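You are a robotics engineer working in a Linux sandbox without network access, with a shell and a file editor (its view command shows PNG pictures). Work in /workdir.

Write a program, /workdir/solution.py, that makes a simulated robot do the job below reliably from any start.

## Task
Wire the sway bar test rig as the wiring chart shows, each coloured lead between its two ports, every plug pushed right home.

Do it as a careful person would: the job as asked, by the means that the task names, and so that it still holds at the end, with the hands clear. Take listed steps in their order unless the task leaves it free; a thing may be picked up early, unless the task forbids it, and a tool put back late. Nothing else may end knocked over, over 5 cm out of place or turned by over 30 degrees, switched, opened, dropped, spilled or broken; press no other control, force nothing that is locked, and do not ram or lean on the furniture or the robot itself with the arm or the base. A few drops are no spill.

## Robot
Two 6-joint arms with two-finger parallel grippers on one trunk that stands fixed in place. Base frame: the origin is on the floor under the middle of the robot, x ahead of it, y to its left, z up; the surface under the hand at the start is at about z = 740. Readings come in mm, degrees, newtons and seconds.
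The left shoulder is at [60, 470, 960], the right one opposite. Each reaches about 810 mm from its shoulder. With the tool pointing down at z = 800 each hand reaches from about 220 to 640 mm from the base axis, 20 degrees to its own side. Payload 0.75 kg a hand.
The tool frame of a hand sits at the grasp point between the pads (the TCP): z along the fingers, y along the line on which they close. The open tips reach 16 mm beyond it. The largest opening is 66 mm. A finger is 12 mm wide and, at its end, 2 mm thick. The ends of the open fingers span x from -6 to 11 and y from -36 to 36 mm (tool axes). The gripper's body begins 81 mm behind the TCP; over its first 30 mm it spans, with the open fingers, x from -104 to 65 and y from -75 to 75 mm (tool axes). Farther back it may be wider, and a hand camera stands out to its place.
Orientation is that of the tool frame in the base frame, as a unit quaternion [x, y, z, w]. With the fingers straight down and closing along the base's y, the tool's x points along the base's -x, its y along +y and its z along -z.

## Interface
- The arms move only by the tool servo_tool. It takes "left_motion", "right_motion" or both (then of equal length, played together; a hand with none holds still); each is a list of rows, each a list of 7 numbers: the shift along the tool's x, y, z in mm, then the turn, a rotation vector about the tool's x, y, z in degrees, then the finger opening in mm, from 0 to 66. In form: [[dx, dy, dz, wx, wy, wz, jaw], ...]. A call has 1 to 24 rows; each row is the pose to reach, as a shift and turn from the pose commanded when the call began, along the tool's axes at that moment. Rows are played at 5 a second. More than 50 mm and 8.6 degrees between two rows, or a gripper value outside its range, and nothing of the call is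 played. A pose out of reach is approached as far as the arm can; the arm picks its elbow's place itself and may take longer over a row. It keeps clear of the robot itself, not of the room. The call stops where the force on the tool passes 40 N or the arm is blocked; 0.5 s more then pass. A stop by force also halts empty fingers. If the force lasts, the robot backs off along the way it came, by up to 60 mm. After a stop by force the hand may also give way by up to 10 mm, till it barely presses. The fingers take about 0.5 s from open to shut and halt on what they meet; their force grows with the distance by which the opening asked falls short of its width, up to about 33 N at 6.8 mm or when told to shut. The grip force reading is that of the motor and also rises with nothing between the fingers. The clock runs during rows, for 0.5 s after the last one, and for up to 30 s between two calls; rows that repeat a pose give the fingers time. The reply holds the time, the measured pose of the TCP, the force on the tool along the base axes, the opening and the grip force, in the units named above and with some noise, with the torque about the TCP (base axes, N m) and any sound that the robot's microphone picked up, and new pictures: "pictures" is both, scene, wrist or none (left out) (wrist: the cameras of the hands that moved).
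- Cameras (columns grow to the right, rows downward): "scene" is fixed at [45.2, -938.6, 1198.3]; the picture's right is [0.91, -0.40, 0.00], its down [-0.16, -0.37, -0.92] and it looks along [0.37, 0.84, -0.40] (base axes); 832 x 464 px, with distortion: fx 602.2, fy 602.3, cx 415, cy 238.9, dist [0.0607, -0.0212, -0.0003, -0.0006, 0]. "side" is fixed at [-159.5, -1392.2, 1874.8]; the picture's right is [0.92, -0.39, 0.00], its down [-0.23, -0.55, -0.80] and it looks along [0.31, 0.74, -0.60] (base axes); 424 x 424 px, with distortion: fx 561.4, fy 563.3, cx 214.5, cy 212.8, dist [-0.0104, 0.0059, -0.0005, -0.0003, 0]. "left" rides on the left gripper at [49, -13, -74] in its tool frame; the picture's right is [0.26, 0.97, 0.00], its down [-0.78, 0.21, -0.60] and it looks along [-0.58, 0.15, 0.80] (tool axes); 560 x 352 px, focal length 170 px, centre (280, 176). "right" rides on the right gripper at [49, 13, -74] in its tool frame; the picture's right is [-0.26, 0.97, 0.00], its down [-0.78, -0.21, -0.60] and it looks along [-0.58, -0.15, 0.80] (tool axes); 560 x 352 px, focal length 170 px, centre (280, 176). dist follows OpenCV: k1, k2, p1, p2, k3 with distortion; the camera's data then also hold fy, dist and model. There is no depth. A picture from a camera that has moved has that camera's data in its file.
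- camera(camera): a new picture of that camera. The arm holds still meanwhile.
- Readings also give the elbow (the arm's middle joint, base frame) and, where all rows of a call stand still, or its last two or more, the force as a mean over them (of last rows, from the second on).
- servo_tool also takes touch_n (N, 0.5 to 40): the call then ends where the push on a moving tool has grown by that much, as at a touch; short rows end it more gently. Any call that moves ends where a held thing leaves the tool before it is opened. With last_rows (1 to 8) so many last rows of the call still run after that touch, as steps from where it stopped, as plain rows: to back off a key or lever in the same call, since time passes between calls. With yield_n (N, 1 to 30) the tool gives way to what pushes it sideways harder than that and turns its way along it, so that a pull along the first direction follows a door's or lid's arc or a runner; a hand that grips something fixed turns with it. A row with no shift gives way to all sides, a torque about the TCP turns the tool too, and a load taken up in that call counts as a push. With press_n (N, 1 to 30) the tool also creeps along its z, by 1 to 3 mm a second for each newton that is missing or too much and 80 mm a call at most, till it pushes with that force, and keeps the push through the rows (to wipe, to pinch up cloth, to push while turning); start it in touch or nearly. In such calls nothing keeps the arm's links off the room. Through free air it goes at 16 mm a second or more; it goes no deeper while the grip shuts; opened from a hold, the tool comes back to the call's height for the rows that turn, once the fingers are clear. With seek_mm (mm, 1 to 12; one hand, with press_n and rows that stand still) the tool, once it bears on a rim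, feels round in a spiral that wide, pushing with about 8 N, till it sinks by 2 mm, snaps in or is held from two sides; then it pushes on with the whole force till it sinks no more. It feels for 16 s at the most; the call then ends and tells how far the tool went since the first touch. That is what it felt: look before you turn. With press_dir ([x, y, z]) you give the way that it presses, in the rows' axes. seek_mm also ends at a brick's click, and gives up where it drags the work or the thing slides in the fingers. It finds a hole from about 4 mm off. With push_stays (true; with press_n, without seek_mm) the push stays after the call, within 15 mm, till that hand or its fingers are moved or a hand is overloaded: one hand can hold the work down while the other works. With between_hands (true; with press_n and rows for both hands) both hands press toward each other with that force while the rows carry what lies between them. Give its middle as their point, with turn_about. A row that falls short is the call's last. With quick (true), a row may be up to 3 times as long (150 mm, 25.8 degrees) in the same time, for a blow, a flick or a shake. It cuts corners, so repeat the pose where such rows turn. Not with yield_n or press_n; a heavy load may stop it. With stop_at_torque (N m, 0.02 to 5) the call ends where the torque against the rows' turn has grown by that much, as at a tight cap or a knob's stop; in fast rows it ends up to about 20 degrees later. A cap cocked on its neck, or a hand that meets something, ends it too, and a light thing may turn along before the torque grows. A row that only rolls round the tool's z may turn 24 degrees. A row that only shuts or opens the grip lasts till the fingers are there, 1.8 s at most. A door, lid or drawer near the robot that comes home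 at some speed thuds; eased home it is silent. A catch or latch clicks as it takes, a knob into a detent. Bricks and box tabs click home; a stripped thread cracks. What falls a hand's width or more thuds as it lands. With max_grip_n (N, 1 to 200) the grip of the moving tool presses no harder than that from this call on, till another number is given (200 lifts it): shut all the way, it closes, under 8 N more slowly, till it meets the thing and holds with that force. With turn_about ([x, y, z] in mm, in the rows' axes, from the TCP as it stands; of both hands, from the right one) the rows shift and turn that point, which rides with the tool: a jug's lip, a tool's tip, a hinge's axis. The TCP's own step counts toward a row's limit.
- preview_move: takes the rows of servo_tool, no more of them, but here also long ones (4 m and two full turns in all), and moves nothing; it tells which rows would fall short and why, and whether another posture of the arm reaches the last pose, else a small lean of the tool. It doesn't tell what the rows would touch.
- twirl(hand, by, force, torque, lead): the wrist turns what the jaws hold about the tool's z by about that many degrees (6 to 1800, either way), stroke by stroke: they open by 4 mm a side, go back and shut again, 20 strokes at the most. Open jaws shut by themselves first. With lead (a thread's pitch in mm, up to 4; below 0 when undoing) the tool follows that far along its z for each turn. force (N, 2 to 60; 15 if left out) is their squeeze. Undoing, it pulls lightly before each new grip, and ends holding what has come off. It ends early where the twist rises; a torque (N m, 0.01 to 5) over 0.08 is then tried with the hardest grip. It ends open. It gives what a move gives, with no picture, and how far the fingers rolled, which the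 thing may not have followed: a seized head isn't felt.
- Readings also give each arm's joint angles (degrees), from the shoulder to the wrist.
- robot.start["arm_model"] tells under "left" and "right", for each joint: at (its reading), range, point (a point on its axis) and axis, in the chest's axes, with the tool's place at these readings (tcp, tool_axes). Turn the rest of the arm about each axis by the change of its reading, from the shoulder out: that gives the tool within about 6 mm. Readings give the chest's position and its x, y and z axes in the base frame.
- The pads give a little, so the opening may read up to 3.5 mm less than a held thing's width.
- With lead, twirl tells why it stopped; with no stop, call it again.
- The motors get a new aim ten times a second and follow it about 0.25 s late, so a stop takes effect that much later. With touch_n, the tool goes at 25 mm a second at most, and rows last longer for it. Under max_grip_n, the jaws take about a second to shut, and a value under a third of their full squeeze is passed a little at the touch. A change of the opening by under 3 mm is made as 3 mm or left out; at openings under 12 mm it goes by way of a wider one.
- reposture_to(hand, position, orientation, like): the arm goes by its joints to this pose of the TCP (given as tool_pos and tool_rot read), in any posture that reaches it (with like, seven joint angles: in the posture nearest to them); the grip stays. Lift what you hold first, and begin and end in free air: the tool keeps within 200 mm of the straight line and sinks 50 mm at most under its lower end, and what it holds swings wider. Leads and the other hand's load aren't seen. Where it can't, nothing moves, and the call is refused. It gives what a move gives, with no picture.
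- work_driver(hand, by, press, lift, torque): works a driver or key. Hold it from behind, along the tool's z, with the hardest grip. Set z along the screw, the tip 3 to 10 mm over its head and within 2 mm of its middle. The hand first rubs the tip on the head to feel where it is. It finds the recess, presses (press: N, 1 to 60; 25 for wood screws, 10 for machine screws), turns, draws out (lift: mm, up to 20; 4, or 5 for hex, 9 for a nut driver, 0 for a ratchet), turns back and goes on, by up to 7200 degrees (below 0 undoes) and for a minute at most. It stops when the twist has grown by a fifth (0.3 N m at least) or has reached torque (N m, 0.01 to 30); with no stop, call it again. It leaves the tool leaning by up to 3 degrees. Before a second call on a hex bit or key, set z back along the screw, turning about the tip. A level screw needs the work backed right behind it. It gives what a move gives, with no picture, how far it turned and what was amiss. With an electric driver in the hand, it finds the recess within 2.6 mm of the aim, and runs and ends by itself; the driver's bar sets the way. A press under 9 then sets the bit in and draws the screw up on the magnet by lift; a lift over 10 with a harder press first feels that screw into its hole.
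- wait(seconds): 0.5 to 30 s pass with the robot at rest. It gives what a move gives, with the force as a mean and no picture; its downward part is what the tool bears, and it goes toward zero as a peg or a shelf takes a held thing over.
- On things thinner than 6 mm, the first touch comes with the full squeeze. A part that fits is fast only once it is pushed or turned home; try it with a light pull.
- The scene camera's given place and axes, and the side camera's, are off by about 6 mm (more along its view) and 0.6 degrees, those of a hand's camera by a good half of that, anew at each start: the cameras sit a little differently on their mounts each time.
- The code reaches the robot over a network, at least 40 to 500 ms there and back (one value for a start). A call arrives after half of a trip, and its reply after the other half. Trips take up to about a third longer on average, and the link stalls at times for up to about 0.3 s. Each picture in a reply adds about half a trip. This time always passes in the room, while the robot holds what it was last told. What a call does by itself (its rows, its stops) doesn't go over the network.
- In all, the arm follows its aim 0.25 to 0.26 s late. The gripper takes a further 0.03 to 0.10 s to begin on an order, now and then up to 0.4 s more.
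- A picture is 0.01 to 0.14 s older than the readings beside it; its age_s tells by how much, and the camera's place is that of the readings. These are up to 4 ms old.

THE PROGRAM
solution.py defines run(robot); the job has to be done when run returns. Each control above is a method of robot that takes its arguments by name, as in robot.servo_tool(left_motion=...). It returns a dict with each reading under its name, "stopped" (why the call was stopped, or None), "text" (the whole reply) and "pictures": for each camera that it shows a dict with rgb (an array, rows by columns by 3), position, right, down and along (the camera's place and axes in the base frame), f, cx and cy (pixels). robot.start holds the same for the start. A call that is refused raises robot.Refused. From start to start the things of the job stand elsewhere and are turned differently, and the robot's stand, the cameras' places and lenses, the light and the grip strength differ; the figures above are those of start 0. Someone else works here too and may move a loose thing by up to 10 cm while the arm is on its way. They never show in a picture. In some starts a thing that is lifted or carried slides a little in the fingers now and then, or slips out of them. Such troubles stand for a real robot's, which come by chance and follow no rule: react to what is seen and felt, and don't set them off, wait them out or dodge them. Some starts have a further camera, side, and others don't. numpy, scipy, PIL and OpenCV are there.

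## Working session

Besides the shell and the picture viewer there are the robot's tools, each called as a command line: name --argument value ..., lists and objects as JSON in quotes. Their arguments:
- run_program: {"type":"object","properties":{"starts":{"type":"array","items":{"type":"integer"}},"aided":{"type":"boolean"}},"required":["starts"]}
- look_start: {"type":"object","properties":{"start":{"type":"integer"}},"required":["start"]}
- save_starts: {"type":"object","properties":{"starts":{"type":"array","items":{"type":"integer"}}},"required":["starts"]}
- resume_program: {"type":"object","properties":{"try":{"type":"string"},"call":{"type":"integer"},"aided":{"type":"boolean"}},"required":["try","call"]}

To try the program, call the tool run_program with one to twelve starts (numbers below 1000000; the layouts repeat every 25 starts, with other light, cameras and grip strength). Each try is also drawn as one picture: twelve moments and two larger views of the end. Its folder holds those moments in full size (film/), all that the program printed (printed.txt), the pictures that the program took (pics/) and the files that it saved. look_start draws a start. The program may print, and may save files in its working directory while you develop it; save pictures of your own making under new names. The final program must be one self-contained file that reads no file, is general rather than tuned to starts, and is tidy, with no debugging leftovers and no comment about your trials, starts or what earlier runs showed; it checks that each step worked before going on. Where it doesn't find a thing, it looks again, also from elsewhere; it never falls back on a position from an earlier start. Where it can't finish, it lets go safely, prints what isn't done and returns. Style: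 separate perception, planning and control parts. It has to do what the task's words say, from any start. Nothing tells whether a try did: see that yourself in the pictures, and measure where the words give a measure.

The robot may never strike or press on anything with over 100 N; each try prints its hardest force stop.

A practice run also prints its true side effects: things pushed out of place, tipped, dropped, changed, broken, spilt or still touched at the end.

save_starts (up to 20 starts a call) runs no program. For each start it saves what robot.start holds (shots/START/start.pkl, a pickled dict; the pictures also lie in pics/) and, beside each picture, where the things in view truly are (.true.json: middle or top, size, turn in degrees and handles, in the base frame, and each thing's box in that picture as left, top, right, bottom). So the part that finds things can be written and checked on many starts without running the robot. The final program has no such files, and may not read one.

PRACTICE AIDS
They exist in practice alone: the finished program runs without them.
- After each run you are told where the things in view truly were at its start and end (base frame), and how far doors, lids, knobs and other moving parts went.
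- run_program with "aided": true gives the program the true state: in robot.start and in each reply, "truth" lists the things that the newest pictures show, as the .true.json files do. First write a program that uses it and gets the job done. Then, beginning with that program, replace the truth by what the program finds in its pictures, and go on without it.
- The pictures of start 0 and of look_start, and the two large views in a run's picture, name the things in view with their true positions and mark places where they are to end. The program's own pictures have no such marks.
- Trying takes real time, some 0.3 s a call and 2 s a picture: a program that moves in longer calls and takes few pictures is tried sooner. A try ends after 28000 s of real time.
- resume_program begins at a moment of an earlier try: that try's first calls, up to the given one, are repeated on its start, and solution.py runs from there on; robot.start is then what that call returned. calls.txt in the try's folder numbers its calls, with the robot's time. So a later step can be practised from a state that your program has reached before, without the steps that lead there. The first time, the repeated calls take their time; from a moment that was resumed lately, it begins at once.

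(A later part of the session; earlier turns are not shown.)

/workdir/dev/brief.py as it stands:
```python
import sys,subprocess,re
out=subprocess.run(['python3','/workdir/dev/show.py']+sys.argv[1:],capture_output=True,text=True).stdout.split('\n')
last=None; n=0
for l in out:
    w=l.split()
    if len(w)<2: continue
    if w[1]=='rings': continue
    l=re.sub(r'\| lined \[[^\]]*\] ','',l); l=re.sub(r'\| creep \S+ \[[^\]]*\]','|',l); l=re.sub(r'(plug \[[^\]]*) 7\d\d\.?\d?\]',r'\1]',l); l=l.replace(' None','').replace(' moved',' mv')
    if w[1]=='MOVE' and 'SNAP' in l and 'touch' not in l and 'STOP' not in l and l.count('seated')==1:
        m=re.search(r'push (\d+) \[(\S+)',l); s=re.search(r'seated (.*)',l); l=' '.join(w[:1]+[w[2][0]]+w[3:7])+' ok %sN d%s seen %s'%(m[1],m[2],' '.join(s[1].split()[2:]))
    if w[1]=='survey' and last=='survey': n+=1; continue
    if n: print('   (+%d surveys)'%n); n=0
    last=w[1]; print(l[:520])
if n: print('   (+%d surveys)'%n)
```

```bash
cd /workdir; cat src/f_job.py src/dbg.py
```

```text
# ======================================================================================
# The job
# ======================================================================================

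SEARCH_PLANE = lying((545, -100, 775), 0)  # upright across the table; the first pictures are searched on it
# Hand poses for pictures, for the left arm; the right one mirrors them. Place, heading, tilt:
FAR_LOOKS = ((400, 60, 900, 0, 50), (390, 130, 900, -5, 45), (400, 0, 890, -10, 50))
# Share of the way out to the rig's end, distance from its face, height, heading, tilt, roll:
NEAR_LOOKS = ((1.0, 65, 850, -15, 45, 0), (1.0, 70, 805, 15, 20, 0), (0.8, 65, 860, 0, 45, 20),
              (0.4, 65, 830, 15, 20, 0), (0.2, 70, 830, -30, 5, 0), (0.1, 80, 820, 0, 25, -20),
              (0.0, 65, 860, -15, 45, 0))
# Place in the rig's frame, tilt:
CHART_LOOKS = ((0, -30, 290, 62), (-40, 30, 280, 60), (-40, -100, 280, 60), (-80, -30, 250, 60), (-110, -30, 190, 60))
# By how much each further round of pictures is taken from elsewhere.
ELSEWHERE = np.array([(0, 0, 0), (-25, 45, 20), (-10, -45, 10), (-45, 20, 40), (0, 80, 25)], float)
CARRY_HEIGHT, DRAG_HEIGHT = 70.0, 38.0  # of the tool over the table
MOST_STEPS, MOST_PRESSES = 80, 6


class Job:
    def __init__(self, robot):
        self.arms = [Arm(robot, side) for side in SIDES]
        self.bench = Bench(SEARCH_PLANE)
        self.busy = None  # the arm that is over the table
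        self.held = None  # the plug that it holds, with its pose in the tool's frame
        self.surveys = 0
        self.missed = 0   # how many plugs the last survey did not find
        self.idle = 0     # how many surveys in a row have shown nothing to do
        self.snag_force = 20  # what pull ends a carry; it grows with each, since the joints' friction shows in it

    # ---- Looking ----

    def park(self, arm):
        arm.jaw = OPEN
        arm.travel(arm.raised(880), hand_pose((330, 380 * arm.sign, 980), tilt=10))

    def use(self, arm):
        """Clears the table for an arm."""
        if self.busy not in (arm, None):
            self.park(self.busy)
        self.busy = arm

    def look_from(self, arm, place, heading, tilt, roll=0):
        """A list of one picture, with the fingers tilted as far toward `tilt` as the arm allows; else of none."""
        for less in (0, 8, 16, 24):
            tool = hand_pose(place, heading, tilt - less, roll)
            if reaches(arm.calibration, tool):
                self.use(arm)
                arm.travel(tool)
                return [arm.look()]
        dbg("unreachable look", arm.side, place)
        return []

    def look_at(self, arm, point, distance=115.0):
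        """A picture of a point of the table from above, or None where the arm can't get one."""
        tool = plan_look(arm, np.r_[point[:2], table_height(self.bench.rig)], distance)
        if tool is None:
            return None
        self.use(arm)
        arm.jaw = OPEN
        arm.travel(arm.raised(), tool)
        return arm.look()

    def fit_rig(self, pictures, edges, least):
        """Fits the rig and the arms to the rings in the pictures, if that explains so many rings for each arm."""
        sightings, rig = [], self.bench.rig
        for arm in self.arms:
            for picture in map(arm.calibration.place, pictures[arm]):
                rings = find_rings(picture, rig)
                named = (name_rings_by_place if edges else name_rings_by_pattern)(picture, rings, rig)
                sightings += [(arm.side, picture, named)] * bool(named)
        fitted, rig = adjust({arm.side: arm.calibration for arm in self.arms}, rig, sightings, edges)
        explained = Counter()
        for side, picture, named in sightings:
            explained[side] += count_explained(picture, named, rig, fitted[side])
        dbg("rings", [(side[0], len(named)) for side, _, named in sightings], dict(explained), rig.p, rig.heading)
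        if min(explained[side] for side in SIDES) < least:
            return False
        self.bench.rig = rig
        for arm in self.arms:
            arm.calibration = fitted[arm.side]
        return True

    def find_rig(self, pictures):
        for shift in ELSEWHERE:
            for arm, (x, y, z, heading, tilt) in itertools.product(self.arms, FAR_LOOKS):
                pictures[arm] += self.look_from(arm, (x, y * arm.sign, z) + shift, heading * arm.sign, tilt)
            if self.fit_rig(pictures, {}, least=12):
                return
        raise Setback("the rig was not found")

    def calibrate(self, pictures):
        """Learns from close pictures of the rig where each arm's tool and camera truly are."""
        for shift in ELSEWHERE:
            rig = self.bench.rig
            for arm, (share, back, z, heading, tilt, roll) in itertools.product(self.arms[::-1], NEAR_LOOKS):
                inner, outer = 30 * arm.sign, (rig @ SOCKETS[0 if arm.sign > 0 else 11])[1]
                place = (rig.p[0] - back, inner + share * (outer - inner), z) + shift
                pictures[arm] += self.look_from(arm, place, heading * arm.sign, tilt, roll * arm.sign)
            edges = {arm.side: (pictures[arm][0], find_finger_edges(pictures[arm])) for arm in self.arms}
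            if self.fit_rig(pictures, edges, least=25) and self.fit_rig(pictures, edges, least=40):
                dbg_cal(self)
                return
        raise Setback("the sockets were not seen well enough")

    def find_wiring(self):
        rig = self.bench.rig
        arm = self.arms[int(rig.p[1] < 0)]
        for shift, (*place, tilt) in itertools.product(ELSEWHERE[:3], CHART_LOOKS):
            for picture in self.look_from(arm, rig @ place + shift * [1, 1, 0], 0, tilt):
                self.bench.wiring = read_chart(picture, rig)
            if self.bench.wiring:
                return
        raise Setback("the chart could not be read")

    def survey(self):
        """Looks the table over for the loose plugs, each time from other places."""
        bench, shift = self.bench, ELSEWHERE[self.surveys % len(ELSEWHERE)]
        self.surveys += 1
        for row, y in enumerate((-330, -150, 20, 170, 340)[::-self.busy.sign]):
            for x in (-160, -70)[::(-1) ** row]:
                point = bench.rig @ (x, y, 0) + shift
                picture = self.look_at(self.arms[int(point[1] < 0)], point, 130)
                if picture:
                    bench.update(bench.view(picture))
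        self.missed = bench.missing()
        dbg("survey", [(p.colour, p.pose.p[:2].round().tolist(), round(p.pose.heading), round(p.trust, 2)) for p in bench.loose])

    def look_again(self, arm, point):
        """Looks at the loose plugs round a point from right above it, since they may have moved."""
        picture = self.look_at(arm, point)
        if picture:
            self.bench.update(self.bench.view(picture))

    def check_seat(self, socket):
        """Looks at a plug in its socket. One that seems to have come out, even a little, no longer counts as home."""
        bench, seat = self.bench, self.bench.filled[socket]
        point = at_socket(bench.rig, socket).p - 15 * X
        arm = max(self.arms, key=lambda arm: arm.sign * point[1] + 60 * (arm is self.busy))
        picture = next(filter(None, (self.look_at(arm, point + shift) for shift in ELSEWHERE)), None)
        if picture is None:
            raise Setback("a socket is out of sight")
        bench.update(bench.view(picture))
        before, seat.depth = seat.depth, seated_depth(View(picture, bench.rig), bench.wiring[socket], bench.rig, socket)
        if ring_shows(picture, bench.rig, socket):
            dbg("  RING SHOWS", socket)
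            seat.snapped = seat.home = False
        elif before and seat.depth and seat.depth < min(before, PIN_LENGTH - 1.5) - 3:
            seat.home = False

    # ---- Handling ----

    def pick(self, arm, plug):
        """Takes a loose plug up. Tells whether it is held firmly."""
        try:
            self.held, firm = self.grip_plug(arm, plug)
        except Setback:
            self.bench.failed.append(plug)
            raise
        self.bench.loose = [other for other in self.bench.loose if other is not plug]
        return firm

    def grip_plug(self, arm, plug):
        """Shuts the fingers on a plug after a last look from close by. Gives the held plug and whether it is firm."""
        bench = self.bench
        grip, retry = plan_grip(arm, plug, bench), bench.failures(plug) > 0
        self.use(arm)
        arm.jaw = 30
        arm.travel(arm.raised(), grip.tool.shifted(80 * grip.up), grip.tool.shifted(38 * grip.up))
        seen = next_to(plug, find_plugs(bench.view(arm.look()), plug.colour, bench.rig), 12)
        if seen is None and not retry:
            raise Setback(f"the {plug.colour} plug does not show from close by")
        seen = seen or plug
        grip = plan_grip(arm, seen, bench) or grip
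        dbg("  plug", seen.pose.p, seen.pose.heading, "moved", (plug.pose.inverse() @ seen.pose).p[:2], seen.trust,
            "grip", (seen.pose.inverse() @ grip.tool @ (PAD_DEPTH * Z))[::2], grip.opening, grip.cost, "" if grip.firm else "LOOSE")
        close_on(arm, grip)
        by_body = 12 < arm.gap < (13.8 if grip.crowded else 19.2)
        if not (by_body or (arm.holds and (retry or not grip.firm))):
            raise Setback(f"the {plug.colour} plug was not gripped well")
        on_edge = 0.4 * max(0, arm.gap - 13) * by_body  # a plug that lies on an edge is as much higher as it is wider
        return Plug(plug.colour, held_pose(arm.tool, seen.pose.shifted(on_edge * Z))), grip.firm and by_body

    def carry(self, arm, tool):
        """Takes the held plug to a tool pose, feeling for snags; one that hangs by its boot or cord stays low."""
        path = plan_carry(arm.tool, self.held.pose, tool, self.bench, CARRY_HEIGHT if arm.gap > 12 else DRAG_HEIGHT)
        try:
            arm.travel(*path, stride=30, touch_n=self.snag_force)
        except Setback:
            if arm.holds:
                self.unsnag(arm, path)
            raise
        if not arm.holds:
            raise Setback(f"the {self.held.colour} plug has slipped out of the fingers")

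    def unsnag(self, arm, path):
        """Takes a snagged plug back to the table. The plugs whose cords it may have pulled must be pressed again."""
        bench, tool, held, self.held = self.bench, arm.tool, self.held, None
        dbg("SNAG", tool.p, self.snag_force)
        for socket, seat in bench.filled.items():
            seat.home &= length(at_socket(bench.rig, socket).p - tool.p) > 110
        self.snag_force = min(self.snag_force + 3, 40)
        back, away = plan_retreat(tool, held.pose, path, bench.rig)
        with suppress(Setback):
            arm.travel(*back, stride=20)
            arm.travel(away, stride=20, touch_n=self.snag_force)
        place = arm.tool.p
        let_go(arm, 26)
        self.look_again(arm, place)

    def lay_down(self, arm, taker, near, view):
        """Lays the held plug on a bare spot near a place, and sees where it has come to lie."""
        tool = plan_spot(arm, taker, self.held, self.bench, view, near)
        if tool is None:
            raise Setback("there is no room to lay a plug down")
        dbg("  spot", (tool @ self.held.pose).p, (tool @ self.held.pose).heading)
        self.carry(arm, tool.shifted(20 * Z))
        for lift in (10, 4, 0):
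            arm.step(tool.shifted(lift * Z), learn=lift > 5)
        place, self.held = (arm.tool @ self.held.pose).p, None
        let_go(arm, 26)
        self.look_again(arm, place)

    def lay_out(self, move):
        """Lays a plug where it is in nobody's way and its taker can grip it."""
        arm, bench = move.arm, self.bench
        near = plan_place(move, bench)
        bench.layouts[move.plug.colour] += 1
        view = bench.view(self.look_at(arm, near, 130) or arm.look())
        self.pick(arm, move.plug)
        self.lay_down(arm, move.taker, near, view)

    def insert(self, move):
        """Takes a plug to its socket, from above so that it gets no cord before its face, and pushes it in.

        Where the fingers would meet the rig before it is home, they only start it, and grip it anew later.
        """
        arm, socket, rig = move.arm, move.socket, self.bench.rig
        firm = self.pick(arm, move.plug)
        roll, room = plan_roll(arm, socket, self.held.pose, rig), headroom(self.held.pose)
        if roll is None or not firm:
            raise Setback("the plug is not held so that it can go in")
        work = Insertion(arm, at_socket(rig, socket, 0, roll), self.held.pose)
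        self.carry(arm, work.tool_at(-19).shifted(24 * Z))
        if not work.enter():
            raise Setback("the pin did not find the socket")
        only_start = room < 2.5
        snapped = work.push_home(12, max(CAUGHT_DEPTH, PIN_LENGTH + room - 3)) if only_start else work.push_home(24)
        if not (snapped or (only_start and work.tip[0] > CAUGHT_DEPTH - 1)) and work.draw_out(most=6):
            raise Setback("the pin was not in the socket")
        self.leave(arm, socket, Seat(snapped, snapped and not (only_start or work.stopped)))

    def leave(self, arm, socket, seat):
        """Lets go of a plug in a socket, and sees whether it stays there."""
        self.held, self.bench.filled[socket] = None, seat
        let_go(arm, arm.gap + 9)
        self.check_seat(socket)

    def press_again(self, socket):
        """Grips a plug anew that sticks in its socket, and pushes it home; one that won't go is drawn out."""
        bench, seat = self.bench, self.bench.filled[socket]
        bench.presses[socket] += 1
        dbg("PRESS", socket, seat)
        rolls = {arm: plan_roll(arm, socket, USUAL_HOLD, bench.rig) for arm in self.arms}
        arm = min((arm for arm in self.arms if rolls[arm] is not None), key=lambda arm: abs(rolls[arm]))
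        pose = at_socket(bench.rig, socket, np.clip(seat.depth or 11, 8, 14), rolls[arm])
        grip = Grip(pose @ Pose(-2 * X) @ USUAL_HOLD.inverse(), 27, up=pose.R[:, 2])
        self.use(arm)
        arm.jaw = grip.opening
        arm.travel(arm.raised(), grip.tool.shifted(65 * grip.up))
        close_on(arm, grip)
        if arm.gap < 7:
            del bench.filled[socket]
            raise Setback("there is no plug in the socket")
        held = held_pose(arm.tool, pose)
        work = Insertion(arm, at_socket(bench.rig, socket, 0, rolls[arm]), held)
        snapped = work.push_home(most=14 if seat.snapped else 24) or seat.snapped
        if not snapped and bench.presses[socket] % 2 == 0 and work.draw_out(most=21):
            self.held = Plug(bench.wiring[socket], held)
            del bench.filled[socket]
            raise Setback("the plug would not go home")
        self.leave(arm, socket, Seat(snapped, snapped and not work.stopped))

    def put_back(self, arm):
        """Lays the held plug down somewhere near the hand."""
        rig = self.bench.rig
        arm.relax()
        tool, near = arm.tool, np.array([rig.p[0] - 150, arm.tool.p[1]])
        self.carry(arm, Pose((min(tool.p[0], rig.p[0] - 120), near[1], table_height(rig) + CARRY_HEIGHT), tool.R))
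        self.lay_down(arm, arm, near, self.bench.view(arm.look()))

    def recover(self):
        """Frees the busy hand: it lays down what it holds, and failing that lets go where it is."""
        arm = self.busy
        if self.held and arm.holds:
            with suppress(Setback):
                self.put_back(arm)
        self.held = None
        if arm.jaw < OPEN:
            with suppress(Setback):
                let_go(arm, min(max(arm.gap + 8, 22), OPEN))

    # ---- The whole ----

    def is_done(self):
        """Whether all plugs are home, and still show so when they are looked over once more."""
        if not self.bench.unfinished():
            for socket in range(12)[::self.busy.sign]:
                self.check_seat(socket)
        return not self.bench.unfinished()

    def choose_move(self):
        """The best move, chosen anew after a look at its plug; None where there is none."""
        bench, looked = self.bench, []
        for _ in range(4):
            move = plan_move(self.arms, bench, self.busy)
            if move is None or any(length(move.plug.pose.p - place) < 30 for place in looked[-1:]):
                break
            looked.append(move.plug.pose.p)
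            self.look_again(move.arm, move.plug.pose.p)
        return plan_move(self.arms, bench, self.busy)

    def next_step(self):
        bench = self.bench
        for socket in bench.unfinished():
            if socket in bench.filled and bench.presses[socket] < MOST_PRESSES:
                return self.press_again(socket)
        if bench.missing() > self.missed:
            self.survey()
        move = self.choose_move()
        if move is None:
            self.idle += 1
            return self.survey()
        self.idle = 0
        dbg("MOVE", move.arm.side, move.plug.colour, move.plug.pose.p[:2], move.socket, move.taker and "LAYOUT " + move.taker.side, move.cost)
        (self.lay_out if move.taker else self.insert)(move)

    def wire(self):
        for _ in range(MOST_STEPS):
            try:
                if self.idle > len(ELSEWHERE) or self.is_done():
                    return
                self.next_step()
            except Setback as setback:
                dbg("SETBACK", setback)
                self.recover()

    def prepare(self):
        for arm in self.arms:
            self.park(arm)
        pictures = {arm: [] for arm in self.arms}
        self.find_rig(pictures)
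        self.calibrate(pictures)
        self.find_wiring()

    def clear_hands(self):
        for arm in self.arms:
            for _ in range(3):
                with suppress(Setback):
                    self.park(arm)
                    break

    def report(self):
        bench = self.bench
        for socket in bench.unfinished():
            state = "is not pushed right home in" if socket in bench.filled else "is missing from"
            print(f"Not done: the {bench.wiring[socket]} plug {state} port {socket + 1} from the left.")
        if not bench.unfinished():
            print("All six leads are wired as the chart shows, and all twelve plugs have snapped home.")

    def run(self):
        try:
            self.prepare()
        except Setback as setback:
            print(f"Not done: no lead is wired, since {setback}.")
        else:
            self.wire()
            self.report()
        self.clear_hands()


def run(robot):
    Job(robot).run()


# ---- dev only
import pickle as _pickle, time as _time, traceback as _tb
np.set_printoptions(suppress=True, precision=1, linewidth=250, legacy='1.25')
_LINES = []
def dbg(*a):
    f = lambda v: '%.2f' % v if isinstance(v, (float, np.floating)) else str(v)
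    _LINES.append('%d ' % (len(SPY.log) - 1) + ' '.join(map(f, a)))
def dbg_cal(job):
    _pickle.dump((job.bench.rig.p, job.bench.rig.heading, {a.side: a.calibration.values for a in job.arms}), open('cal.pkl', 'wb'))
class _Spy:
    def __init__(s, robot): s.r = robot; s.start = robot.start; s.Refused = robot.Refused; s.log = [('start', {}, s.strip(robot.start))]
    def strip(s, rep): return dict(rep, pictures={k: {a: b for a, b in v.items() if a != 'rgb'} for k, v in (rep.get('pictures') or {}).items()})
    def __getattr__(s, name):
        def f(**kw):
            rep = getattr(s.r, name)(**kw); s.log.append((name, kw, s.strip(rep))); return rep
        return f
_run = run
def run(robot):
    spy = _Spy(robot); globals()['SPY'] = spy; t = _time.time()
    try: _run(spy)
    except Exception: _LINES.append(_tb.format_exc()); print('CRASH', _tb.format_exc()[-200:])
    finally:
        open('dbg.txt', 'w').write('\n'.join(_LINES) + '\n')
        _pickle.dump(spy.log, open('log.pkl', 'wb')); print('calls', len(spy.log), 'clock', spy.log[-1][2].get('clock'), 'real', round(_time.time() - t), 'setbacks', sum('SETBACK' in l for l in _LINES))
```

```bash
cd /workdir; cat src/c_plugs.py src/c_wiring.py
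```

```text
# ======================================================================================
# Perception: leads and plugs
# ======================================================================================

GREYS = {"white", "black"}
COLOURS = ("red", "yellow", "green", "blue", "white", "black")


def rod(start, start_radius, end, end_radius):
    """The corners of a round piece along x."""
    angles = np.radians(np.arange(0, 360, 30))
    return np.array([[x, radius * np.cos(a), radius * np.sin(a)]
                     for x, radius in ((start, start_radius), (end, end_radius)) for a in angles])


# A plug's frame lies half way between the end of its boot and the tip of its pin, with x along the pin.
PLUG_HALF_WIDTH, PIN_TIP, PIN_LENGTH = 7.0, 28.0, 16.0
PLUG_BODY = np.concatenate([box_corners((-16, 12), (-5.3, 5.3), (-5.3, 5.3)),
                            box_corners((-14.5, 10.5), (-6.8, 6.8), (-5.3, 5.3)),
                            box_corners((-14.5, 10.5), (-5.3, 5.3), (-6.8, 6.8))])
PLUG_BOOT, PLUG_CORD, PLUG_PIN = rod(-28, 2.7, -16, 4.5), rod(-38, 2, -28, 2), rod(12, 2, 27.5, 2)
PLUG_SPACE = box_corners((-34, 28), (-11, 11), (-10, 11))
AROUND_X, AROUND_Y = np.mgrid[-42:17.0, -24:25.0]
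SHADE_SHIFT = 1.3 * X  # the shade at a plug's near end makes its colour show so much too far back


def ramp(value, none, full):
    return np.clip((value - none) / (full - none), 0, 1)


def table_height(rig):
    return rig.p[2] - SOCKET_HEIGHT


def at_socket(rig, socket, depth=PIN_LENGTH, roll=0.0):
    """The pose of a plug whose pin is so deep in a socket."""
    return rig @ Pose(SOCKETS[socket] + (depth - PIN_TIP) * X, turn(roll * X))


def on_bench(points, rig):
    """Whether places lie on the part of the table where leads can be."""
    x, y, _ = np.moveaxis(rig.inverse() @ points, -1, 0)
    return (x > -290) & (x < 110) & (abs(y) < 540)


def behind_rig(points, eye, rig):
    """Whether the rig's boxes hide some places from an eye."""
    points, eye = rig.inverse() @ points, rig.inverse() @ eye
    shares = (RIG_BOUNDS - eye) / (points - eye + 1e-9)[..., None, :]
    enter, leave = shares.min(-2).max(-1), shares.max(-2).min(-1)
    return (enter < leave) & (leave > 0) & (enter < 1)


class View:
    """A picture sorted by colour. `shares` tells for each lead's colour how much of each pixel has it."""

    def __init__(self, picture, rig, solids=()):
        self.picture = picture
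        height, width = picture.rgb.shape[:2]
        pixels = np.mgrid[:height, :width][::-1].reshape(2, -1).T
        ground = picture.on_plane(pixels, table_height(rig) * Z, Z).reshape(height, width, 3)
        ahead = (ground - picture.camera.p) @ picture.camera.R[:, 2] > 0
        self.hidden = picture.covered_by([*picture.fingers(), *solids], 1)
        self.hidden |= ~(ahead & on_bench(ground, rig)) | behind_rig(ground, picture.camera.p, rig)
        self.shares, self.tinted = self._sort(cv2.GaussianBlur(picture.rgb, (0, 0), 0.7), ~self.hidden)
        self.things = np.minimum(sum(self.shares.values()), 1)

    @staticmethod
    def _sort(rgb, shown):
        """Hues are judged against the wood, which cancels the camera's cast and the shadows."""
        hues = rgb[shown] / (rgb[shown][:, 1:2] + 1e-3)
        logs = np.log(rgb / np.median(hues, axis=0) + 4)
        redder, bluer, light = logs[..., 0] - logs[..., 1], logs[..., 2] - logs[..., 1], np.log(rgb.mean(2) + 4)
        wood = shown & (np.hypot(redder, bluer) < 0.07) & (light > np.median(light[shown]) - 0.8)
        weight = wood.astype(np.float32) + 1e-4
        wood_light = np.where(wood, light, np.median(light[shown]))
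        light -= cv2.GaussianBlur(wood_light * weight, (0, 0), 11) / cv2.GaussianBlur(weight, (0, 0), 11)
        shares = {"red": ramp(redder, 0.15, 0.6),
                  "yellow": ramp(-bluer, 0.15, 0.55) * ramp(abs(redder), 0.35, 0.25),
                  "green": ramp(-redder - 0.5 * bluer, 0.22, 0.6) * ramp(-redder, 0.25, 0.35) * ramp(bluer, 0.35, 0.2),
                  "blue": ramp(bluer, 0.3, 0.6) * ramp(-redder, 0.15, 0.25)}
        plain = 1 - cv2.dilate(np.max(list(shares.values()), axis=0), np.ones((5, 5), np.uint8))
        grey = ramp(0.8 * bluer - 0.45 * redder, 0.04, 0.16)
        shares["white"] = plain * grey * ramp(light, -0.3, -0.1)
        shares["black"] = plain * np.maximum(grey * ramp(light, -0.15, -0.35), ramp(light, -0.6, -1.0))
        return {colour: np.float32(share * shown) for colour, share in shares.items()}, np.float32(1 - plain)

    def telling(self, colour):
        """How far each pixel can tell whether a thing of this colour lies there, since nothing else covers it."""
        covered = np.maximum(self.things - self.shares[colour], self.tinted * (colour in GREYS))
        return np.float32(~self.hidden * (1 - covered.clip(0, 1)))

    def metal_at_pin(self, plug):
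        """How much of a plug's pin shows in a grey that is not its lead's colour."""
        pixels = self.picture.project(plug.pose @ box_corners(range(17, 27), (-1, 0, 1), [0]))
        return self.picture.sample(sum(self.shares[grey] for grey in GREYS - {plug.colour}), pixels[None]).mean()

    def shows_well(self, pose):
        """Whether a plug at this pose would show whole, and steeply from above."""
        pixels, offset = self.picture.project(pose @ PLUG_BODY), self.picture.camera.p - pose.p
        in_view = length(offset) < 1.4 * offset[2] and self.picture.shows(pixels, 10).all()
        return in_view and self.picture.sample(np.float32(self.hidden), pixels[None]).max() == 0

    def from_above(self, image, xs, ys, height):
        """An image of this view, laid on a level grid; 0 outside of it."""
        grid = np.dstack([*np.meshgrid(xs, ys, indexing="ij"), np.full((len(xs), len(ys)), height)])
        return self.picture.sample(np.float32(image), self.picture.project(grid))


class Outline:
    """Compares a plug's outline, at poses near a given one, with the pixels of its colour in a view.

    The pixels of a twin, a second plug of that colour at a known pose, are left out.
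    """

    def __init__(self, view, colour, pose, reach=38.0, twin=None):
        self.picture = view.picture
        region = self.picture.covered_by([pose @ box_corners((-reach, reach), (-reach / 2, reach / 2), (-12, 12))])
        rows, columns = np.nonzero(region)
        self.scale = self.picture.focal / length(pose.p - self.picture.camera.p)
        self.pixels = np.c_[columns, rows].astype(np.float32)
        self.share, self.weight = view.shares[colour][region], view.telling(colour)[region]
        if twin is not None:
            self.weight = self.weight * (self.distance(twin) > 1.5)

    def distance(self, pose, parts=(PLUG_BODY, PLUG_BOOT, PLUG_CORD)):
        """How many pixels each pixel lies outside the outline."""
        distances = []
        for part in parts:
            corners = cv2.convexHull(self.picture.project(pose @ part).astype(np.float32))[:, 0]
            normals = unit(np.roll(corners, -1, axis=0) - corners)[:, ::-1] * np.float32([1, -1])
            distances.append((normals @ self.pixels.T - (corners * normals).sum(1)[:, None]).max(0))
        return np.min(distances, axis=0)

    def misfit(self, *poses, bleed=0.0):
        """`bleed` is by how many pixels the colour spreads beyond the plugs."""
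        distance = np.min([self.distance(pose) for pose in poses], axis=0).astype(float)
        return self.weight * (ramp(distance - bleed, 1.2, -1.2) - self.share)

    def judge(self, pose):
        """The match, about 1 for a true plug and 0 for none, and the area (mm2) of the body that shows."""
        distance = self.distance(pose) / self.scale
        body = self.weight * (self.distance(pose, [PLUG_BODY]) < -0.5)
        boot = self.weight * (self.distance(pose, [PLUG_BOOT, PLUG_CORD]) < -0.5) * (body == 0)
        rim = self.weight * (distance > 1.5) * (distance < 5)
        body_share, boot_share, rim_share = (part @ self.share / (part.sum() + 3) for part in (body, boot, rim))
        return 0.75 * body_share + 0.25 * boot_share - rim_share, body.sum() / self.scale ** 2


def fit_plug(outline, pose, spread):
    """Refines a plug's pose. `spread` tells how far it may be off: shifts along and turns about its axes."""
    spread = np.array(spread, float)
    free = np.flatnonzero(spread)

    def moved(values):
        change = np.zeros(6)
        change[free] = values[:-1] - 100
        return pose @ Pose(change[:3], turn(change[3:]))

    def misfit(values):
        return np.r_[outline.misfit(moved(values), bleed=values[-1] - 100), (values - 100) / np.r_[spread[free], 1]]

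    return moved(least_squares(misfit, np.full(len(free) + 1, 100.0), diff_step=1e-3, max_nfev=12, xtol=1e-4).x)


@dataclass
class Plug:
    colour: str
    pose: Pose
    match: float = 1.0
    area: float = 0.0
    clutter: np.ndarray = None

    @property
    def likely(self):
        return self.match > 0.6 and self.area > 100

    @property
    def trust(self):
        return self.match * min(self.area / 350, 1) ** 0.5


def clutter_around(view, colour, pose):
    """How much of other things shows on a plug and beside it, at AROUND_X by AROUND_Y in its frame."""
    own = view.picture.covered_by([pose @ part for part in (PLUG_BODY, PLUG_BOOT, PLUG_CORD, PLUG_PIN)], 3)
    others = np.where(own, sum(share for name, share in view.shares.items()
                               if name != colour and {name, colour} != GREYS), view.things)
    heights = np.where(abs(AROUND_Y) <= PLUG_HALF_WIDTH, PLUG_HALF_WIDTH, -4.0)
    return view.picture.sample(np.float32(others), view.picture.project(pose @ np.dstack([AROUND_X, AROUND_Y, heights])))


def thick_places(view, colour, rig):
    """The middles of the patches of a colour on the table that are thicker than a cord."""
    camera, height = view.picture.camera.p, table_height(rig) + PLUG_HALF_WIDTH
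    reach = 1.6 * (camera[2] - height)
    xs, ys = (np.arange(middle - reach, middle + reach) for middle in camera[:2])
    disc = cv2.getStructuringElement(cv2.MORPH_ELLIPSE, (11, 11)).astype(np.float32)
    thick, telling = (cv2.filter2D(view.from_above(image, xs, ys, height), -1, disc / disc.sum())
                      for image in (view.shares[colour], view.telling(colour)))
    middles = cv2.GaussianBlur(thick, (0, 0), 4) * (thick > 0.62 * np.maximum(telling, 0.6))
    places = [np.array([xs[i], ys[j], height])
              for i, j in np.argwhere((middles == ndimage.maximum_filter(middles, 13)) & (middles > 0))]
    return [place for place in places if length(place - camera) < 2 * (camera[2] - height)]


def plug_at(view, colour, place, twin=None):
    """The plug that fits the pixels round a place best; where its two ends look alike, the pin's metal decides."""
    guesses = [lying(place, heading) @ Pose(on * X) for heading in range(0, 360, 15) for on in (2, -7, 11)]
    around = Outline(view, colour, guesses[0], 60, twin)
    guess, plugs = min(guesses, key=lambda pose: length(around.misfit(pose))), []
    for start in (guess, guess @ Pose(-4 * X, turn(180 * Z))):
        pose = fit_plug(Outline(view, colour, start, twin=twin), start, (10, 10, 0, 0, 0, 30))
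        plugs.append(Plug(colour, pose, *Outline(view, colour, pose, twin=twin).judge(pose)))
    return max(plugs, key=lambda plug: (plug.likely, plug.trust + 0.2 * view.metal_at_pin(plug)))


def pair_at(view, place, plug):
    """The two plugs, side by side, that fit the pixels round a place better than a doubtful single one, or None."""
    around = Outline(view, plug.colour, plug.pose, 80)
    guesses = [[lying(place, heading) @ Pose((2 + side * stagger, side * 8, 0)) for side in (1, -1)]
               for heading in range(0, 360, 15) for stagger in (0, 4, -4, 8, -8)]
    guess = min(guesses, key=lambda poses: length(around.misfit(*poses)))
    if length(around.misfit(*guess)) > length(around.misfit(plug.pose)):
        return None
    first, second = (Plug(plug.colour, pose) for pose in guess)
    for _ in range(3):
        first, second = second, plug_at(view, plug.colour, first.pose @ (-2 * X), twin=second.pose)
    pair = distinct([first, second])
    return pair if len(pair) == 2 and all(one.match > 0.72 and one.area > 200 for one in pair) else None


def find_plugs(view, colour, rig):
    """The plugs of one colour that lie on the table in a view. Two that lie close together show as one patch."""
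    found = []
    for place in thick_places(view, colour, rig):
        plug = plug_at(view, colour, place)
        doubtful = plug.match < 0.8 and plug.area > 200
        found += (pair_at(view, place, plug) if doubtful else None) or [plug]
    return distinct([Plug(colour, plug.pose @ Pose(SHADE_SHIFT), plug.match, plug.area,
                          clutter_around(view, colour, plug.pose)) for plug in found if plug.likely])


def distinct(plugs):
    """The plugs, best first, without those that lie where a better one does."""
    kept = []
    for plug in sorted(plugs, key=lambda plug: -plug.trust):
        if all(length(plug.pose.p - other.pose.p) > 12 for other in kept):
            kept.append(plug)
    return kept


def next_to(plug, plugs, reach):
    """Of some plugs, the nearest one of a plug's colour within this reach of it, or None."""
    near = [other for other in plugs if other.colour == plug.colour and length(other.pose.p - plug.pose.p) < reach]
    return min(near, key=lambda other: length(other.pose.p - plug.pose.p), default=None)


def seated_depth(view, colour, rig, socket):
    """How deep the pin of a plug of this colour sticks in a socket, or None where that doesn't show well."""
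    outline = Outline(view, colour, at_socket(rig, socket, PIN_LENGTH / 2))
    pose = min((at_socket(rig, socket, depth) for depth in range(0, 22, 2)), key=lambda p: length(outline.misfit(p)))
    pose = fit_plug(outline, pose, (5, 0.3, 0, 0, 0, 0.5))
    depth, (match, area) = (rig.inverse() @ pose @ (PIN_TIP * X + SHADE_SHIFT))[0], outline.judge(pose)
    dbg("  seated", socket, colour, depth, match, area)
    return depth if match > 0.7 and area > 150 else None


def ring_shows(picture, rig, socket):
    """Whether a socket's ring shows whole, which it does not behind a plug that is home."""
    rings = find_rings(picture, rig, SOCKET_Y[socket], reach=(24, 24))
    return any(named == socket for named, _ in name_rings_by_place(picture, rings, rig, tolerance=6))


# ======================================================================================
# Perception: the chart
# ======================================================================================

# The chart draws the rig's four boxes to scale, with a white dot for each socket and a coloured line below it.
CHART = Pose((170, 0, 130), turn(27 * Y))
CHART_BOXES = ((0, 1), (2, 5), (6, 9), (10, 11))
INK_HUES = {"red": (-0.82, 0.38, 0.44), "yellow": (-0.52, -0.29, 0.81),
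            "green": (0.46, -0.81, 0.35), "blue": (0.58, 0.21, -0.79)}


def name_ink(ink):
    """The colour of an ink that takes these shares of red, green and blue from the paper."""
    hue = ink - ink.mean()
    if length(hue) > 0.05:
        return max(INK_HUES, key=lambda colour: hue @ INK_HUES[colour])
    return "black" if ink.mean() > 0.32 else "white"


def draw_boxes(scale):
    """The chart's boxes and dots at so many pixels to a mm of the rig, and the pixels of the dots."""
    def pixel(y, z):
        return np.rint(scale * np.c_[345 - y, 78 - z + 0 * y]).astype(int)

    drawing, dots = np.ones(pixel(-345, -22)[0, ::-1], np.float32), pixel(SOCKET_Y, 0)
    for first, last in CHART_BOXES:
        corners = pixel(SOCKET_Y[first] + 30, 69)[0], pixel(SOCKET_Y[last] - 30, -16)[0]
        cv2.rectangle(drawing, *(corner.tolist() for corner in corners), 0.3 if first else 0.5, -1)
    for dot in dots:
        cv2.circle(drawing, dot.tolist(), round(9 * scale), 1.0, -1)
    return cv2.GaussianBlur(drawing, (0, 0), 3 * scale), dots


def best_match(image, pattern):
    """How well a pattern matches where it does best, and its corner's pixel there."""
    grain = np.float32(5 * (np.indices(image.shape).sum(0) % 2))  # keeps blank parts from matching anything
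    _, score, _, corner = cv2.minMaxLoc(cv2.matchTemplate(image + grain, pattern, cv2.TM_CCOEFF_NORMED))
    return score, np.array(corner)


def read_chart(picture, rig):
    """The colour that the chart gives each socket, or None where the picture leaves a doubt."""
    zs, ys = np.mgrid[220:-120:-1.0, 330:-330:-1.0]
    board = picture.sample(picture.rgb, picture.project(rig @ CHART @ np.dstack([0 * ys, ys, zs])))
    board = cv2.copyMakeBorder(cv2.GaussianBlur(board, (0, 0), 0.8), *[20] * 4, cv2.BORDER_CONSTANT)
    grey = board.mean(2)
    scale = max(np.arange(0.36, 0.75, 0.01), key=lambda scale: best_match(grey, draw_boxes(scale)[0])[0])
    drawing, dots = draw_boxes(scale)
    score, corner = best_match(grey, drawing)
    if score < 0.5 or corner.min() < 8 or (corner + drawing.shape[::-1] > np.array(grey.shape[::-1]) - 15).any():
        return None
    colours = []
    for first, last in CHART_BOXES:
        top, left, right = round(52 * scale), dots[first, 0] - round(40 * scale), dots[last, 0] + round(40 * scale)
        near = grey[corner[1] + top - 6:corner[1] + len(drawing) + 6, corner[0] + left - 8:corner[0] + right + 8]
        shift = best_match(near, drawing[top:, left:right])[1] - (8, 6)
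        for column, row in dots[first:last + 1] + corner + shift + (0, round(25 * scale)):
            strip = board[row - 1:row + 2, column - round(22 * scale):column + round(22 * scale) + 1].mean(0)
            inks = 1 - strip / (np.percentile(strip, 85, axis=0) + 1)
            colours.append(name_ink(max(inks[len(inks) // 2 - 4:len(inks) // 2 + 5], key=np.sum)))
    return colours if sorted(colours) == sorted(2 * COLOURS) else None
```

```bash
cd /workdir; cat dev/t4.py dev/lib.py dev/mkresume.py dev/b2.sh dev/ed.py build.sh; ls; ls dev
```

```text
from lib import *
import time
class A: pass
for run in sys.argv[1:] or ['014_start%d'%i for i in (0,2,4,7,9,11)]:
    P,rig,cal,log=loadrun(run); arms=[]
    for s in SIDES:
        a=A(); a.side=s; a.sign=SIDES[s]; a.calibration=cal[s]; arms.append(a)
    b=Bench(rig,'red yellow red white black green yellow black white blue green blue'.split())
    for p in P[21:31]: b.update(b.view(p))
    print(run,len(b.loose)); busy=arms[0]; out=[]; t=time.time()
    for k in range(20):
        m=plan_move(arms,b,busy) if b.loose else None
        if not m: break
        busy=m.arm; b.loose=[p for p in b.loose if p is not m.plug]
        out.append('%s %s%s>%s %.1f'%(m.arm.side[0],m.plug.colour,m.plug.pose.p[:2].round().astype(int).tolist(),m.socket,m.cost))
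        if m.taker:
            near=plan_place(m,b); p=min(P[21:31],key=lambda p:length(p.tool.p[:2]-near))
            tool=plan_spot(m.arm,m.taker,Plug(m.plug.colour,USUAL_HOLD),b,b.view(p),near); q=tool@USUAL_HOLD; out.append('spot %s %d'%(q.p[:2].round(),q.heading))
            b.loose.append(Plug(m.plug.colour,lying(q.p,q.heading),1,400,0*AROUND_X))
        else: b.filled[m.socket]=Seat()
    print(' | '.join(out).replace(', ',','),round(time.time()-t))
import pickle,glob,json,time,sys,os
exec(''.join(open(f).read() for f in sorted(glob.glob('/workdir/src/[a-f]_*.py'))),globals())
from mont import mont
np.set_printoptions(suppress=True,precision=2,linewidth=200)
def loadrun(run):
    d=sorted(glob.glob(f'/workdir/runs/{run}*'))[0]; log=pickle.load(open(d+'/log.pkl','rb')); st=log[0][2]
    files=[f for f in sorted(glob.glob(d+'/pics/*.png'),key=lambda f:int(os.path.basename(f).split('_')[0])) if '/000_' not in f]
    files=files[len(files)-sum(len(r['pictures']) for _,_,r in log[1:]):]
    kin={s:Kinematics(st['arm_model'][s],Pose(st['chest position'])) for s in SIDES}
    p,h,v=pickle.load(open(d+'/cal.pkl','rb'))[:3]; cal={s:Calibration(kin[s],v[s]) for s in SIDES}; P=[]
    for i,(name,kw,r) in enumerate(log[1:]):
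        if 'left_tool_pos' in r: last=r
        for s,data in r['pictures'].items():
            r=last
            f=files.pop(0); assert s in f
            tool=Pose(r[s+'_tool_pos'],Rotation.from_quat(r[s+'_tool_rot']).as_matrix())
            q=kin[s].inverse(tool,np.array(r[s+'_joint angles'])[REAL_JOINTS])
            pic=cal[s].place(Picture(dict(data,rgb=cv2.imread(f)[:,:,::-1]),tool,q,r[s+'_finger_gap'])); pic.side=s; pic.file=f; pic.call=i+1; P.append(pic)
    return P,lying(p,h),cal,log
def bgr(p): return np.ascontiguousarray(np.clip(p.rgb if hasattr(p,'rgb') else p,0,255)[:,:,::-1].astype(np.uint8))
def truth(i):
    T={}
    for f in glob.glob(f'/workdir/shots/{i}/pics/*.true.json'):
        for t in json.load(open(f))['things']:
            if t['name'].endswith('plug'):
                h=(t['yaw']+90+180)%360-180; T[tuple(t['centre'])]=(t['name'].split()[0],lying(t['centre'],h),t['tilt'])
    return list(T.values())
RUNS=[(i,'011_start%d'%i if i!=1 else None) for i in (0,2,4,5,6,7,8,10,11)]+[(3,'010_start3')]
COL=dict(red=(0,0,255),yellow=(0,255,255),green=(0,200,0),blue=(255,0,0),white=(255,255,255),black=(0,0,0))
def seg(v):
    im=np.full(v.hidden.shape+(3,),(90,120,150),np.float32); im[v.hidden]=(150,100,150)
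    for c,s in v.shares.items(): im=im*(1-s[...,None])+s[...,None]*COL[c]
    return im.astype(np.uint8)
def draw(im,p,pose,k=1,col=(255,0,255),parts=None):
    for part in parts or (PLUG_BODY,PLUG_BOOT,PLUG_PIN): cv2.polylines(im,[cv2.convexHull((((p.project(pose@part)+.5)*k-.5)*16).astype(np.int32))],True,col,1,cv2.LINE_AA,4)
def dbg(*a): pass
def events(run):
    d=sorted(glob.glob(f'/workdir/runs/{run}'))[0]
    return [(int(l.split()[0]),l.split()[1],l) for l in open(d+'/dbg.txt') if l.split() and l.split()[0].isdigit()]
def crop(im,p,pose,k=6,r=(45,55),over=True,parts=None):
    c=np.rint(p.project(pose.p)).astype(int); big=cv2.resize(im,None,fx=k,fy=k,interpolation=cv2.INTER_CUBIC)
    if over: draw(big,p,pose,k,parts=parts)
    big=cv2.copyMakeBorder(big,600,600,600,600,0)
    return big[600+k*(c[1]-r[1]):600+k*(c[1]+r[1]),600+k*(c[0]-r[0]):600+k*(c[0]+r[0])]
# mkresume.py RUN 'filled sockets' : builds solution.py that skips prepare()
import pickle,sys,glob,subprocess
d='/workdir/runs/'+sys.argv[1]; st=pickle.load(open(d+'/log.pkl','rb'))[0][2]; p,h,v=pickle.load(open(d+'/cal.pkl','rb'))[:3]
subprocess.run('/workdir/build.sh')
import numpy as np
tol=lambda x:{k:tol(a) for k,a in x.items()} if isinstance(x,dict) else np.asarray(x).tolist()
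open('/workdir/solution.py','a').write(f'''
_MODEL={tol(st['arm_model'])!r}
_init=Job.__init__
def _i(self,robot):
    robot.start=dict(robot.start,arm_model=_MODEL); robot.start.setdefault("chest position",{tol(st['chest position'])!r}); robot.start.setdefault("chest axes",{tol(st['chest axes'])!r}); _init(self,robot)
def _prep(self):
    b=self.bench; b.rig=lying({tol(p)!r},{float(h)!r})
    b.wiring=['red','yellow','red','white','black','green','yellow','black','white','blue','green','blue']
    b.filled={{s:Seat(True,True) for s in {sys.argv[2]}}}
    for a in self.arms:
        a.calibration=Calibration(a.kinematics,np.array({tol(v)!r}[a.side])); a._reset_command(); a.command=a.joints
    self.busy=min(self.arms,key=lambda a:a.tool.p[2]); dbg_cal(self)
Job.__init__=_i; Job.prepare=_prep
''')
#!/bin/bash
for r in "$@"; do python3 /workdir/dev/brief.py $r | grep -v " ok [0-9]*N" | grep -v "^68 survey" | sed -E 's/(\| seated [0-9]+ [a-z]+ [0-9. -]+){4,}.*$/| (inspect)/; s/All six.*home\./OK/; s/STOP the force on the tool passed its limit at/STOP/g; s/Seat\(snapped=(.)[a-z]+, home=(.)[a-z]+, depth=([0-9]+|None)[0-9.]*\)/\1\2 \3/' | cut -c1-330; done
class Ed:
    def __init__(s,name): s.p='/workdir/src/'+name; s.s=open(s.p).read()
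    def sub(s,a,b):
        assert s.s.count(a)==1,(s.s.count(a),a); s.s=s.s.replace(a,b)
    def between(s,a,b,new):
        i=s.s.index(a); j=s.s.index(b,i) if b else len(s.s); s.s=s.s[:i]+new+s.s[j:]
    def save(s): open(s.p,'w').write(s.s)
#!/bin/bash
cd /workdir/src; cat [a-f]_*.py dbg.py > ../solution.py; python3 -c "import ast;ast.parse(open('/workdir/solution.py').read())"
build.sh
dev
pics
runs
shots
solution.py
src
start0
b2.sh
brief.py
cal0.py
cal1.py
ch0.py
ch1.py
ch2.py
ch3.py
ch4.py
ch5.py
ch6.py
crop.py
ctl0.py
ctl1.py
ctl2.py
design.py
ed.py
edge.py
f0.py
f1.py
fing0.py
fing1.py
fing2.py
fing3.py
fing4.py
fing5.py
fing6.py
fing7.py
fing8.py
full.py
lib.py
mkresume.py
mont.py
ov0.py
ov1.py
pics.py
r0.py
ring0.py
show.py
src_v1
src_v2
st.py
st2.py
st3.py
st4.py
st5.py
stiff.py
t1.py
t10.py
t11.py
t12.py
t2.py
t3.py
t4.py
t5.py
t6.py
t7.py
t8.py
t9.py
top.py
tt.py
u.py
x_collect.py
x_push.py
```

```bash
cd /workdir; rm -rf dev/src_v3; cp -r src dev/src_v3; dev/b2.sh 021_start57 | cut -c1-260 | head -70
```

```text
== 021_start57 Not done: the green plug is not pushed right home in port 6 from the left. calls 906 clock 1763.6 real 2407 setbacks 9 
126 PRESS 11 TF 15 | down -0.19 | gap 12.80 10:15. 12:15.8 14:17.1 | push 14 [19.6 0.5 -1.5] | seated 11 blue 14.88 0.94 281.11
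244 MOVE left yellow [505.3 223.6] LAYOUT left 0.07 | plug [504.1 223.9] 4.54 mv [-1.2 0.4] 0.94 grip [-4. 1.4] 26 0.00 | down 0.48 | gap 12.80 | spot [361.7 333.6 752.4] 0.00
333 MOVE left yellow [415.6 288.4] LAYOUT right 6.58 | plug [414.8 288.1] 42.04 mv [-0.8 0.3] 0.94 grip [-4. 1.4] 26 0.00 | down 0.48 | gap 12.80 | spot [391.7 -35. 748.4] -45.00
385 MOVE left white [493.5 -51.4] LAYOUT left 0.17 | plug [493.2 -51.1] -47.56 mv [-0.4 0.] 0.94 grip [-4. 2.2] 26 0.00 | down 4.45 | gap 12.80 | spot [391.7 -51.4 748.4] -25.00
437 MOVE right white [408.1 -80.] 8 0.67 | plug [408. -80.4] -74.22 mv [0.3 -0.2] 0.89 grip [-4. 1.4] 26 0.03 | down 1.25 | gap 12.80 | STOP the force on the tool changed by as much
445 SNAG [431. -163.2 812.3] 20
452 SETBACK the arm was stopped on its way
452 PRESS 6 TF 14 | down -2.81 | gap 18.30 10:15.2 12:16.7 14:17.4 | push 14 [17.8 0.4 -2.1] | seated 6 yellow 14.59 0.93 290.64
468 PRESS 7 TF 16 | down -1.06 | gap 12.80 10:14.9 12:15.3 14:16. | push 14 [17. 0.2 -0.8] | seated 7 black 16.14 0.86 259.16
486 MOVE right white [402.1 -98.8] 8 0.78 | plug [401.9 -99.2] -80.19 mv [0.3 -0.3] 0.91 grip [-4. 1.4] 26 0.01 | down 0.46 | gap 12.80 | 5:-14.8 8:-14. | push 10 [-10.4 9.4 0.1] | touch 0 3 | 5:-1. | push 8 [1.7 5.3 -1.] | STOP the arm was blocked; the comman
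542 SETBACK the arm met something | spot [421.7 -347.5 748.4] -45.00 | STOP the force on the tool changed by as much
546 SNAG [426.8 -220.5 810.8] 23 | STOP | STOP
575 survey [(green [487 -277] 16 0.88) (blue [483 -452] 15 0.82) (white [404 -220] -48 0.74)]
578 MOVE right white [405.6 -220.3] 8 0.73 | plug [406.6 -221.1] -46.82 mv [1.2 0.1] 0.81 grip [2. 5.4] 20 0.73 | down -3.26 | gap 2.60
585 SETBACK the white plug was not gripped well
590 MOVE right green [486.7 -277.3] 5 1.02 | plug [486.1 -277.7] 17.35 mv [-0.7 -0.2] 0.95 grip [-4. 1.4] 26 0.00 | down -0.21 | gap 6.10
597 SETBACK the green plug was not gripped well
604 MOVE right green [509.7 -298.2] 5 1.02 | plug [508.5 -298.3] 12.48 mv [-1.1 0.1] 0.95 grip [-4. 1.4] 26 0.00 | down 0.27 | STOP | gap 12.80 | | push 5 [9. -0.4 -0.7] | STOP the arm was blocked; the commanded pose is now 10:10.6 | push -6 [10.1 0.1 0.2] | s
639 RING SHOWS 5
639 PRESS 5 FF 10 | STOP
641 SETBACK the arm was stopped on its way
644 PRESS 5 FF 10 | down 14.92
649 SETBACK the fingers came down on something
652 PRESS 5 FF 10 | down 14.95
657 SETBACK the fingers came down on something
660 PRESS 5 FF 10 | down 12.49
665 SETBACK the fingers came down on something
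668 PRESS 5 FF 10 | down -11.14 | gap 11.30 | STOP the arm was blocked; the commanded pose is now | push 10 [11.1 1.3 -2.5] | seated 5 green 9.45 0.92 181.69
681 RING SHOWS 5
681 PRESS 5 FF 9 | down -1.56 | gap 13.00 | push 10 [14.1 0. -2.2] | STOP the arm was blocked; the commanded pose is now | push 12 [18. 0.4 -2.9] SNAP | seated 5 green 14.83 0.89 108.60
697 MOVE right blue [482.8 -451.4] 9 0.02 | plug [481. -452.] 14.93 mv [-1.9 -0.] 0.93 grip [-4. 1.4] 26 0.00 | down 0.09 | gap 5.80
704 SETBACK the blue plug was not gripped well
798 survey []
   (+5 surveys)
```

```bash
cd /workdir; python3 dev/t4.py 021_start33 021_start56 021_start57 021_start61
```

```text
021_start33 12
l red[470,76]>2 0.4 | r black[471,-160]>7 0.9 | r blue[384,-364]>11 0.9 | r green[473,-336]>10 0.7 | l white[454,16]>3 1.1 | r white[472,-37]>8 1.6 | r black[448,-108]>4 0.4 | r green[439,-294]>5 0.3 | r blue[409,-433]>9 0.3 | l red[507,128]>None 0.4 | spot [361.  78.] 0 | l yellow[470,256]>1 0.5 | l yellow[495,204]>None 6.6 | spot [381.  30.] 0 | l red[361,78]>0 0.0 | r yellow[381,30]>6 0.2 4
021_start56 12
l yellow[429,160]>1 0.6 | r green[507,-338]>10 0.8 | r blue[428,-411]>11 0.8 | l red[453,98]>2 1.5 | r black[471,-200]>7 2.2 | r white[433,-51]>8 2.4 | r green[491,-285]>5 4.3 | r blue[460,-456]>9 0.4 | r black[454,-147]>4 5.4 | l red[452,42]>None 0.4 | spot [334. 152.] 25 | l white[424,1]>3 0.3 | l yellow[452,212]>None 0.4 | spot [384. 302.] 45 | l red[334,152]>0 0.0 | l yellow[384,302]>None 2.5 | spot [ 404. -100.] -45 | r yellow[404,-100]>6 0.2 4
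021_start57 12
l red[495,70]>2 0.4 | r blue[467,-397]>11 0.9 | r green[505,-330]>10 0.7 | r white[463,-100]>3 1.3 | r black[450,-167]>7 1.5 | l yellow[505,224]>None 0.4 | spot [352. 334.] 0 | l red[498,126]>0 0.1 | l yellow[352,334]>1 0.5 | r black[439,-224]>None 0.7 | spot [ 362. -254.] -25 | r white[445,-45]>8 1.9 | r black[362,-254]>4 0.2 | r green[487,-277]>5 0.2 | r blue[483,-452]>9 0.3 | l yellow[500,279]>None 2.8 | spot [382. -10.] -45 | r yellow[382,-10]>6 0.2 4
021_start61 12
r blue[507,-403]>11 0.8 | r green[439,-339]>10 0.7 | r black[416,-191]>7 1.2 | l yellow[431,74]>1 3.3 | l red[505,79]>2 1.4 | l red[508,23]>0 4.1 | l white[421,18]>3 1.1 | r white[409,-38]>8 1.6 | r black[448,-145]>4 0.5 | r green[440,-283]>5 0.2 | r blue[531,-455]>9 0.3 | l yellow[431,130]>None 2.9 | spot [403. -80.] -45 | r yellow[403,-80]>6 0.2 4
```

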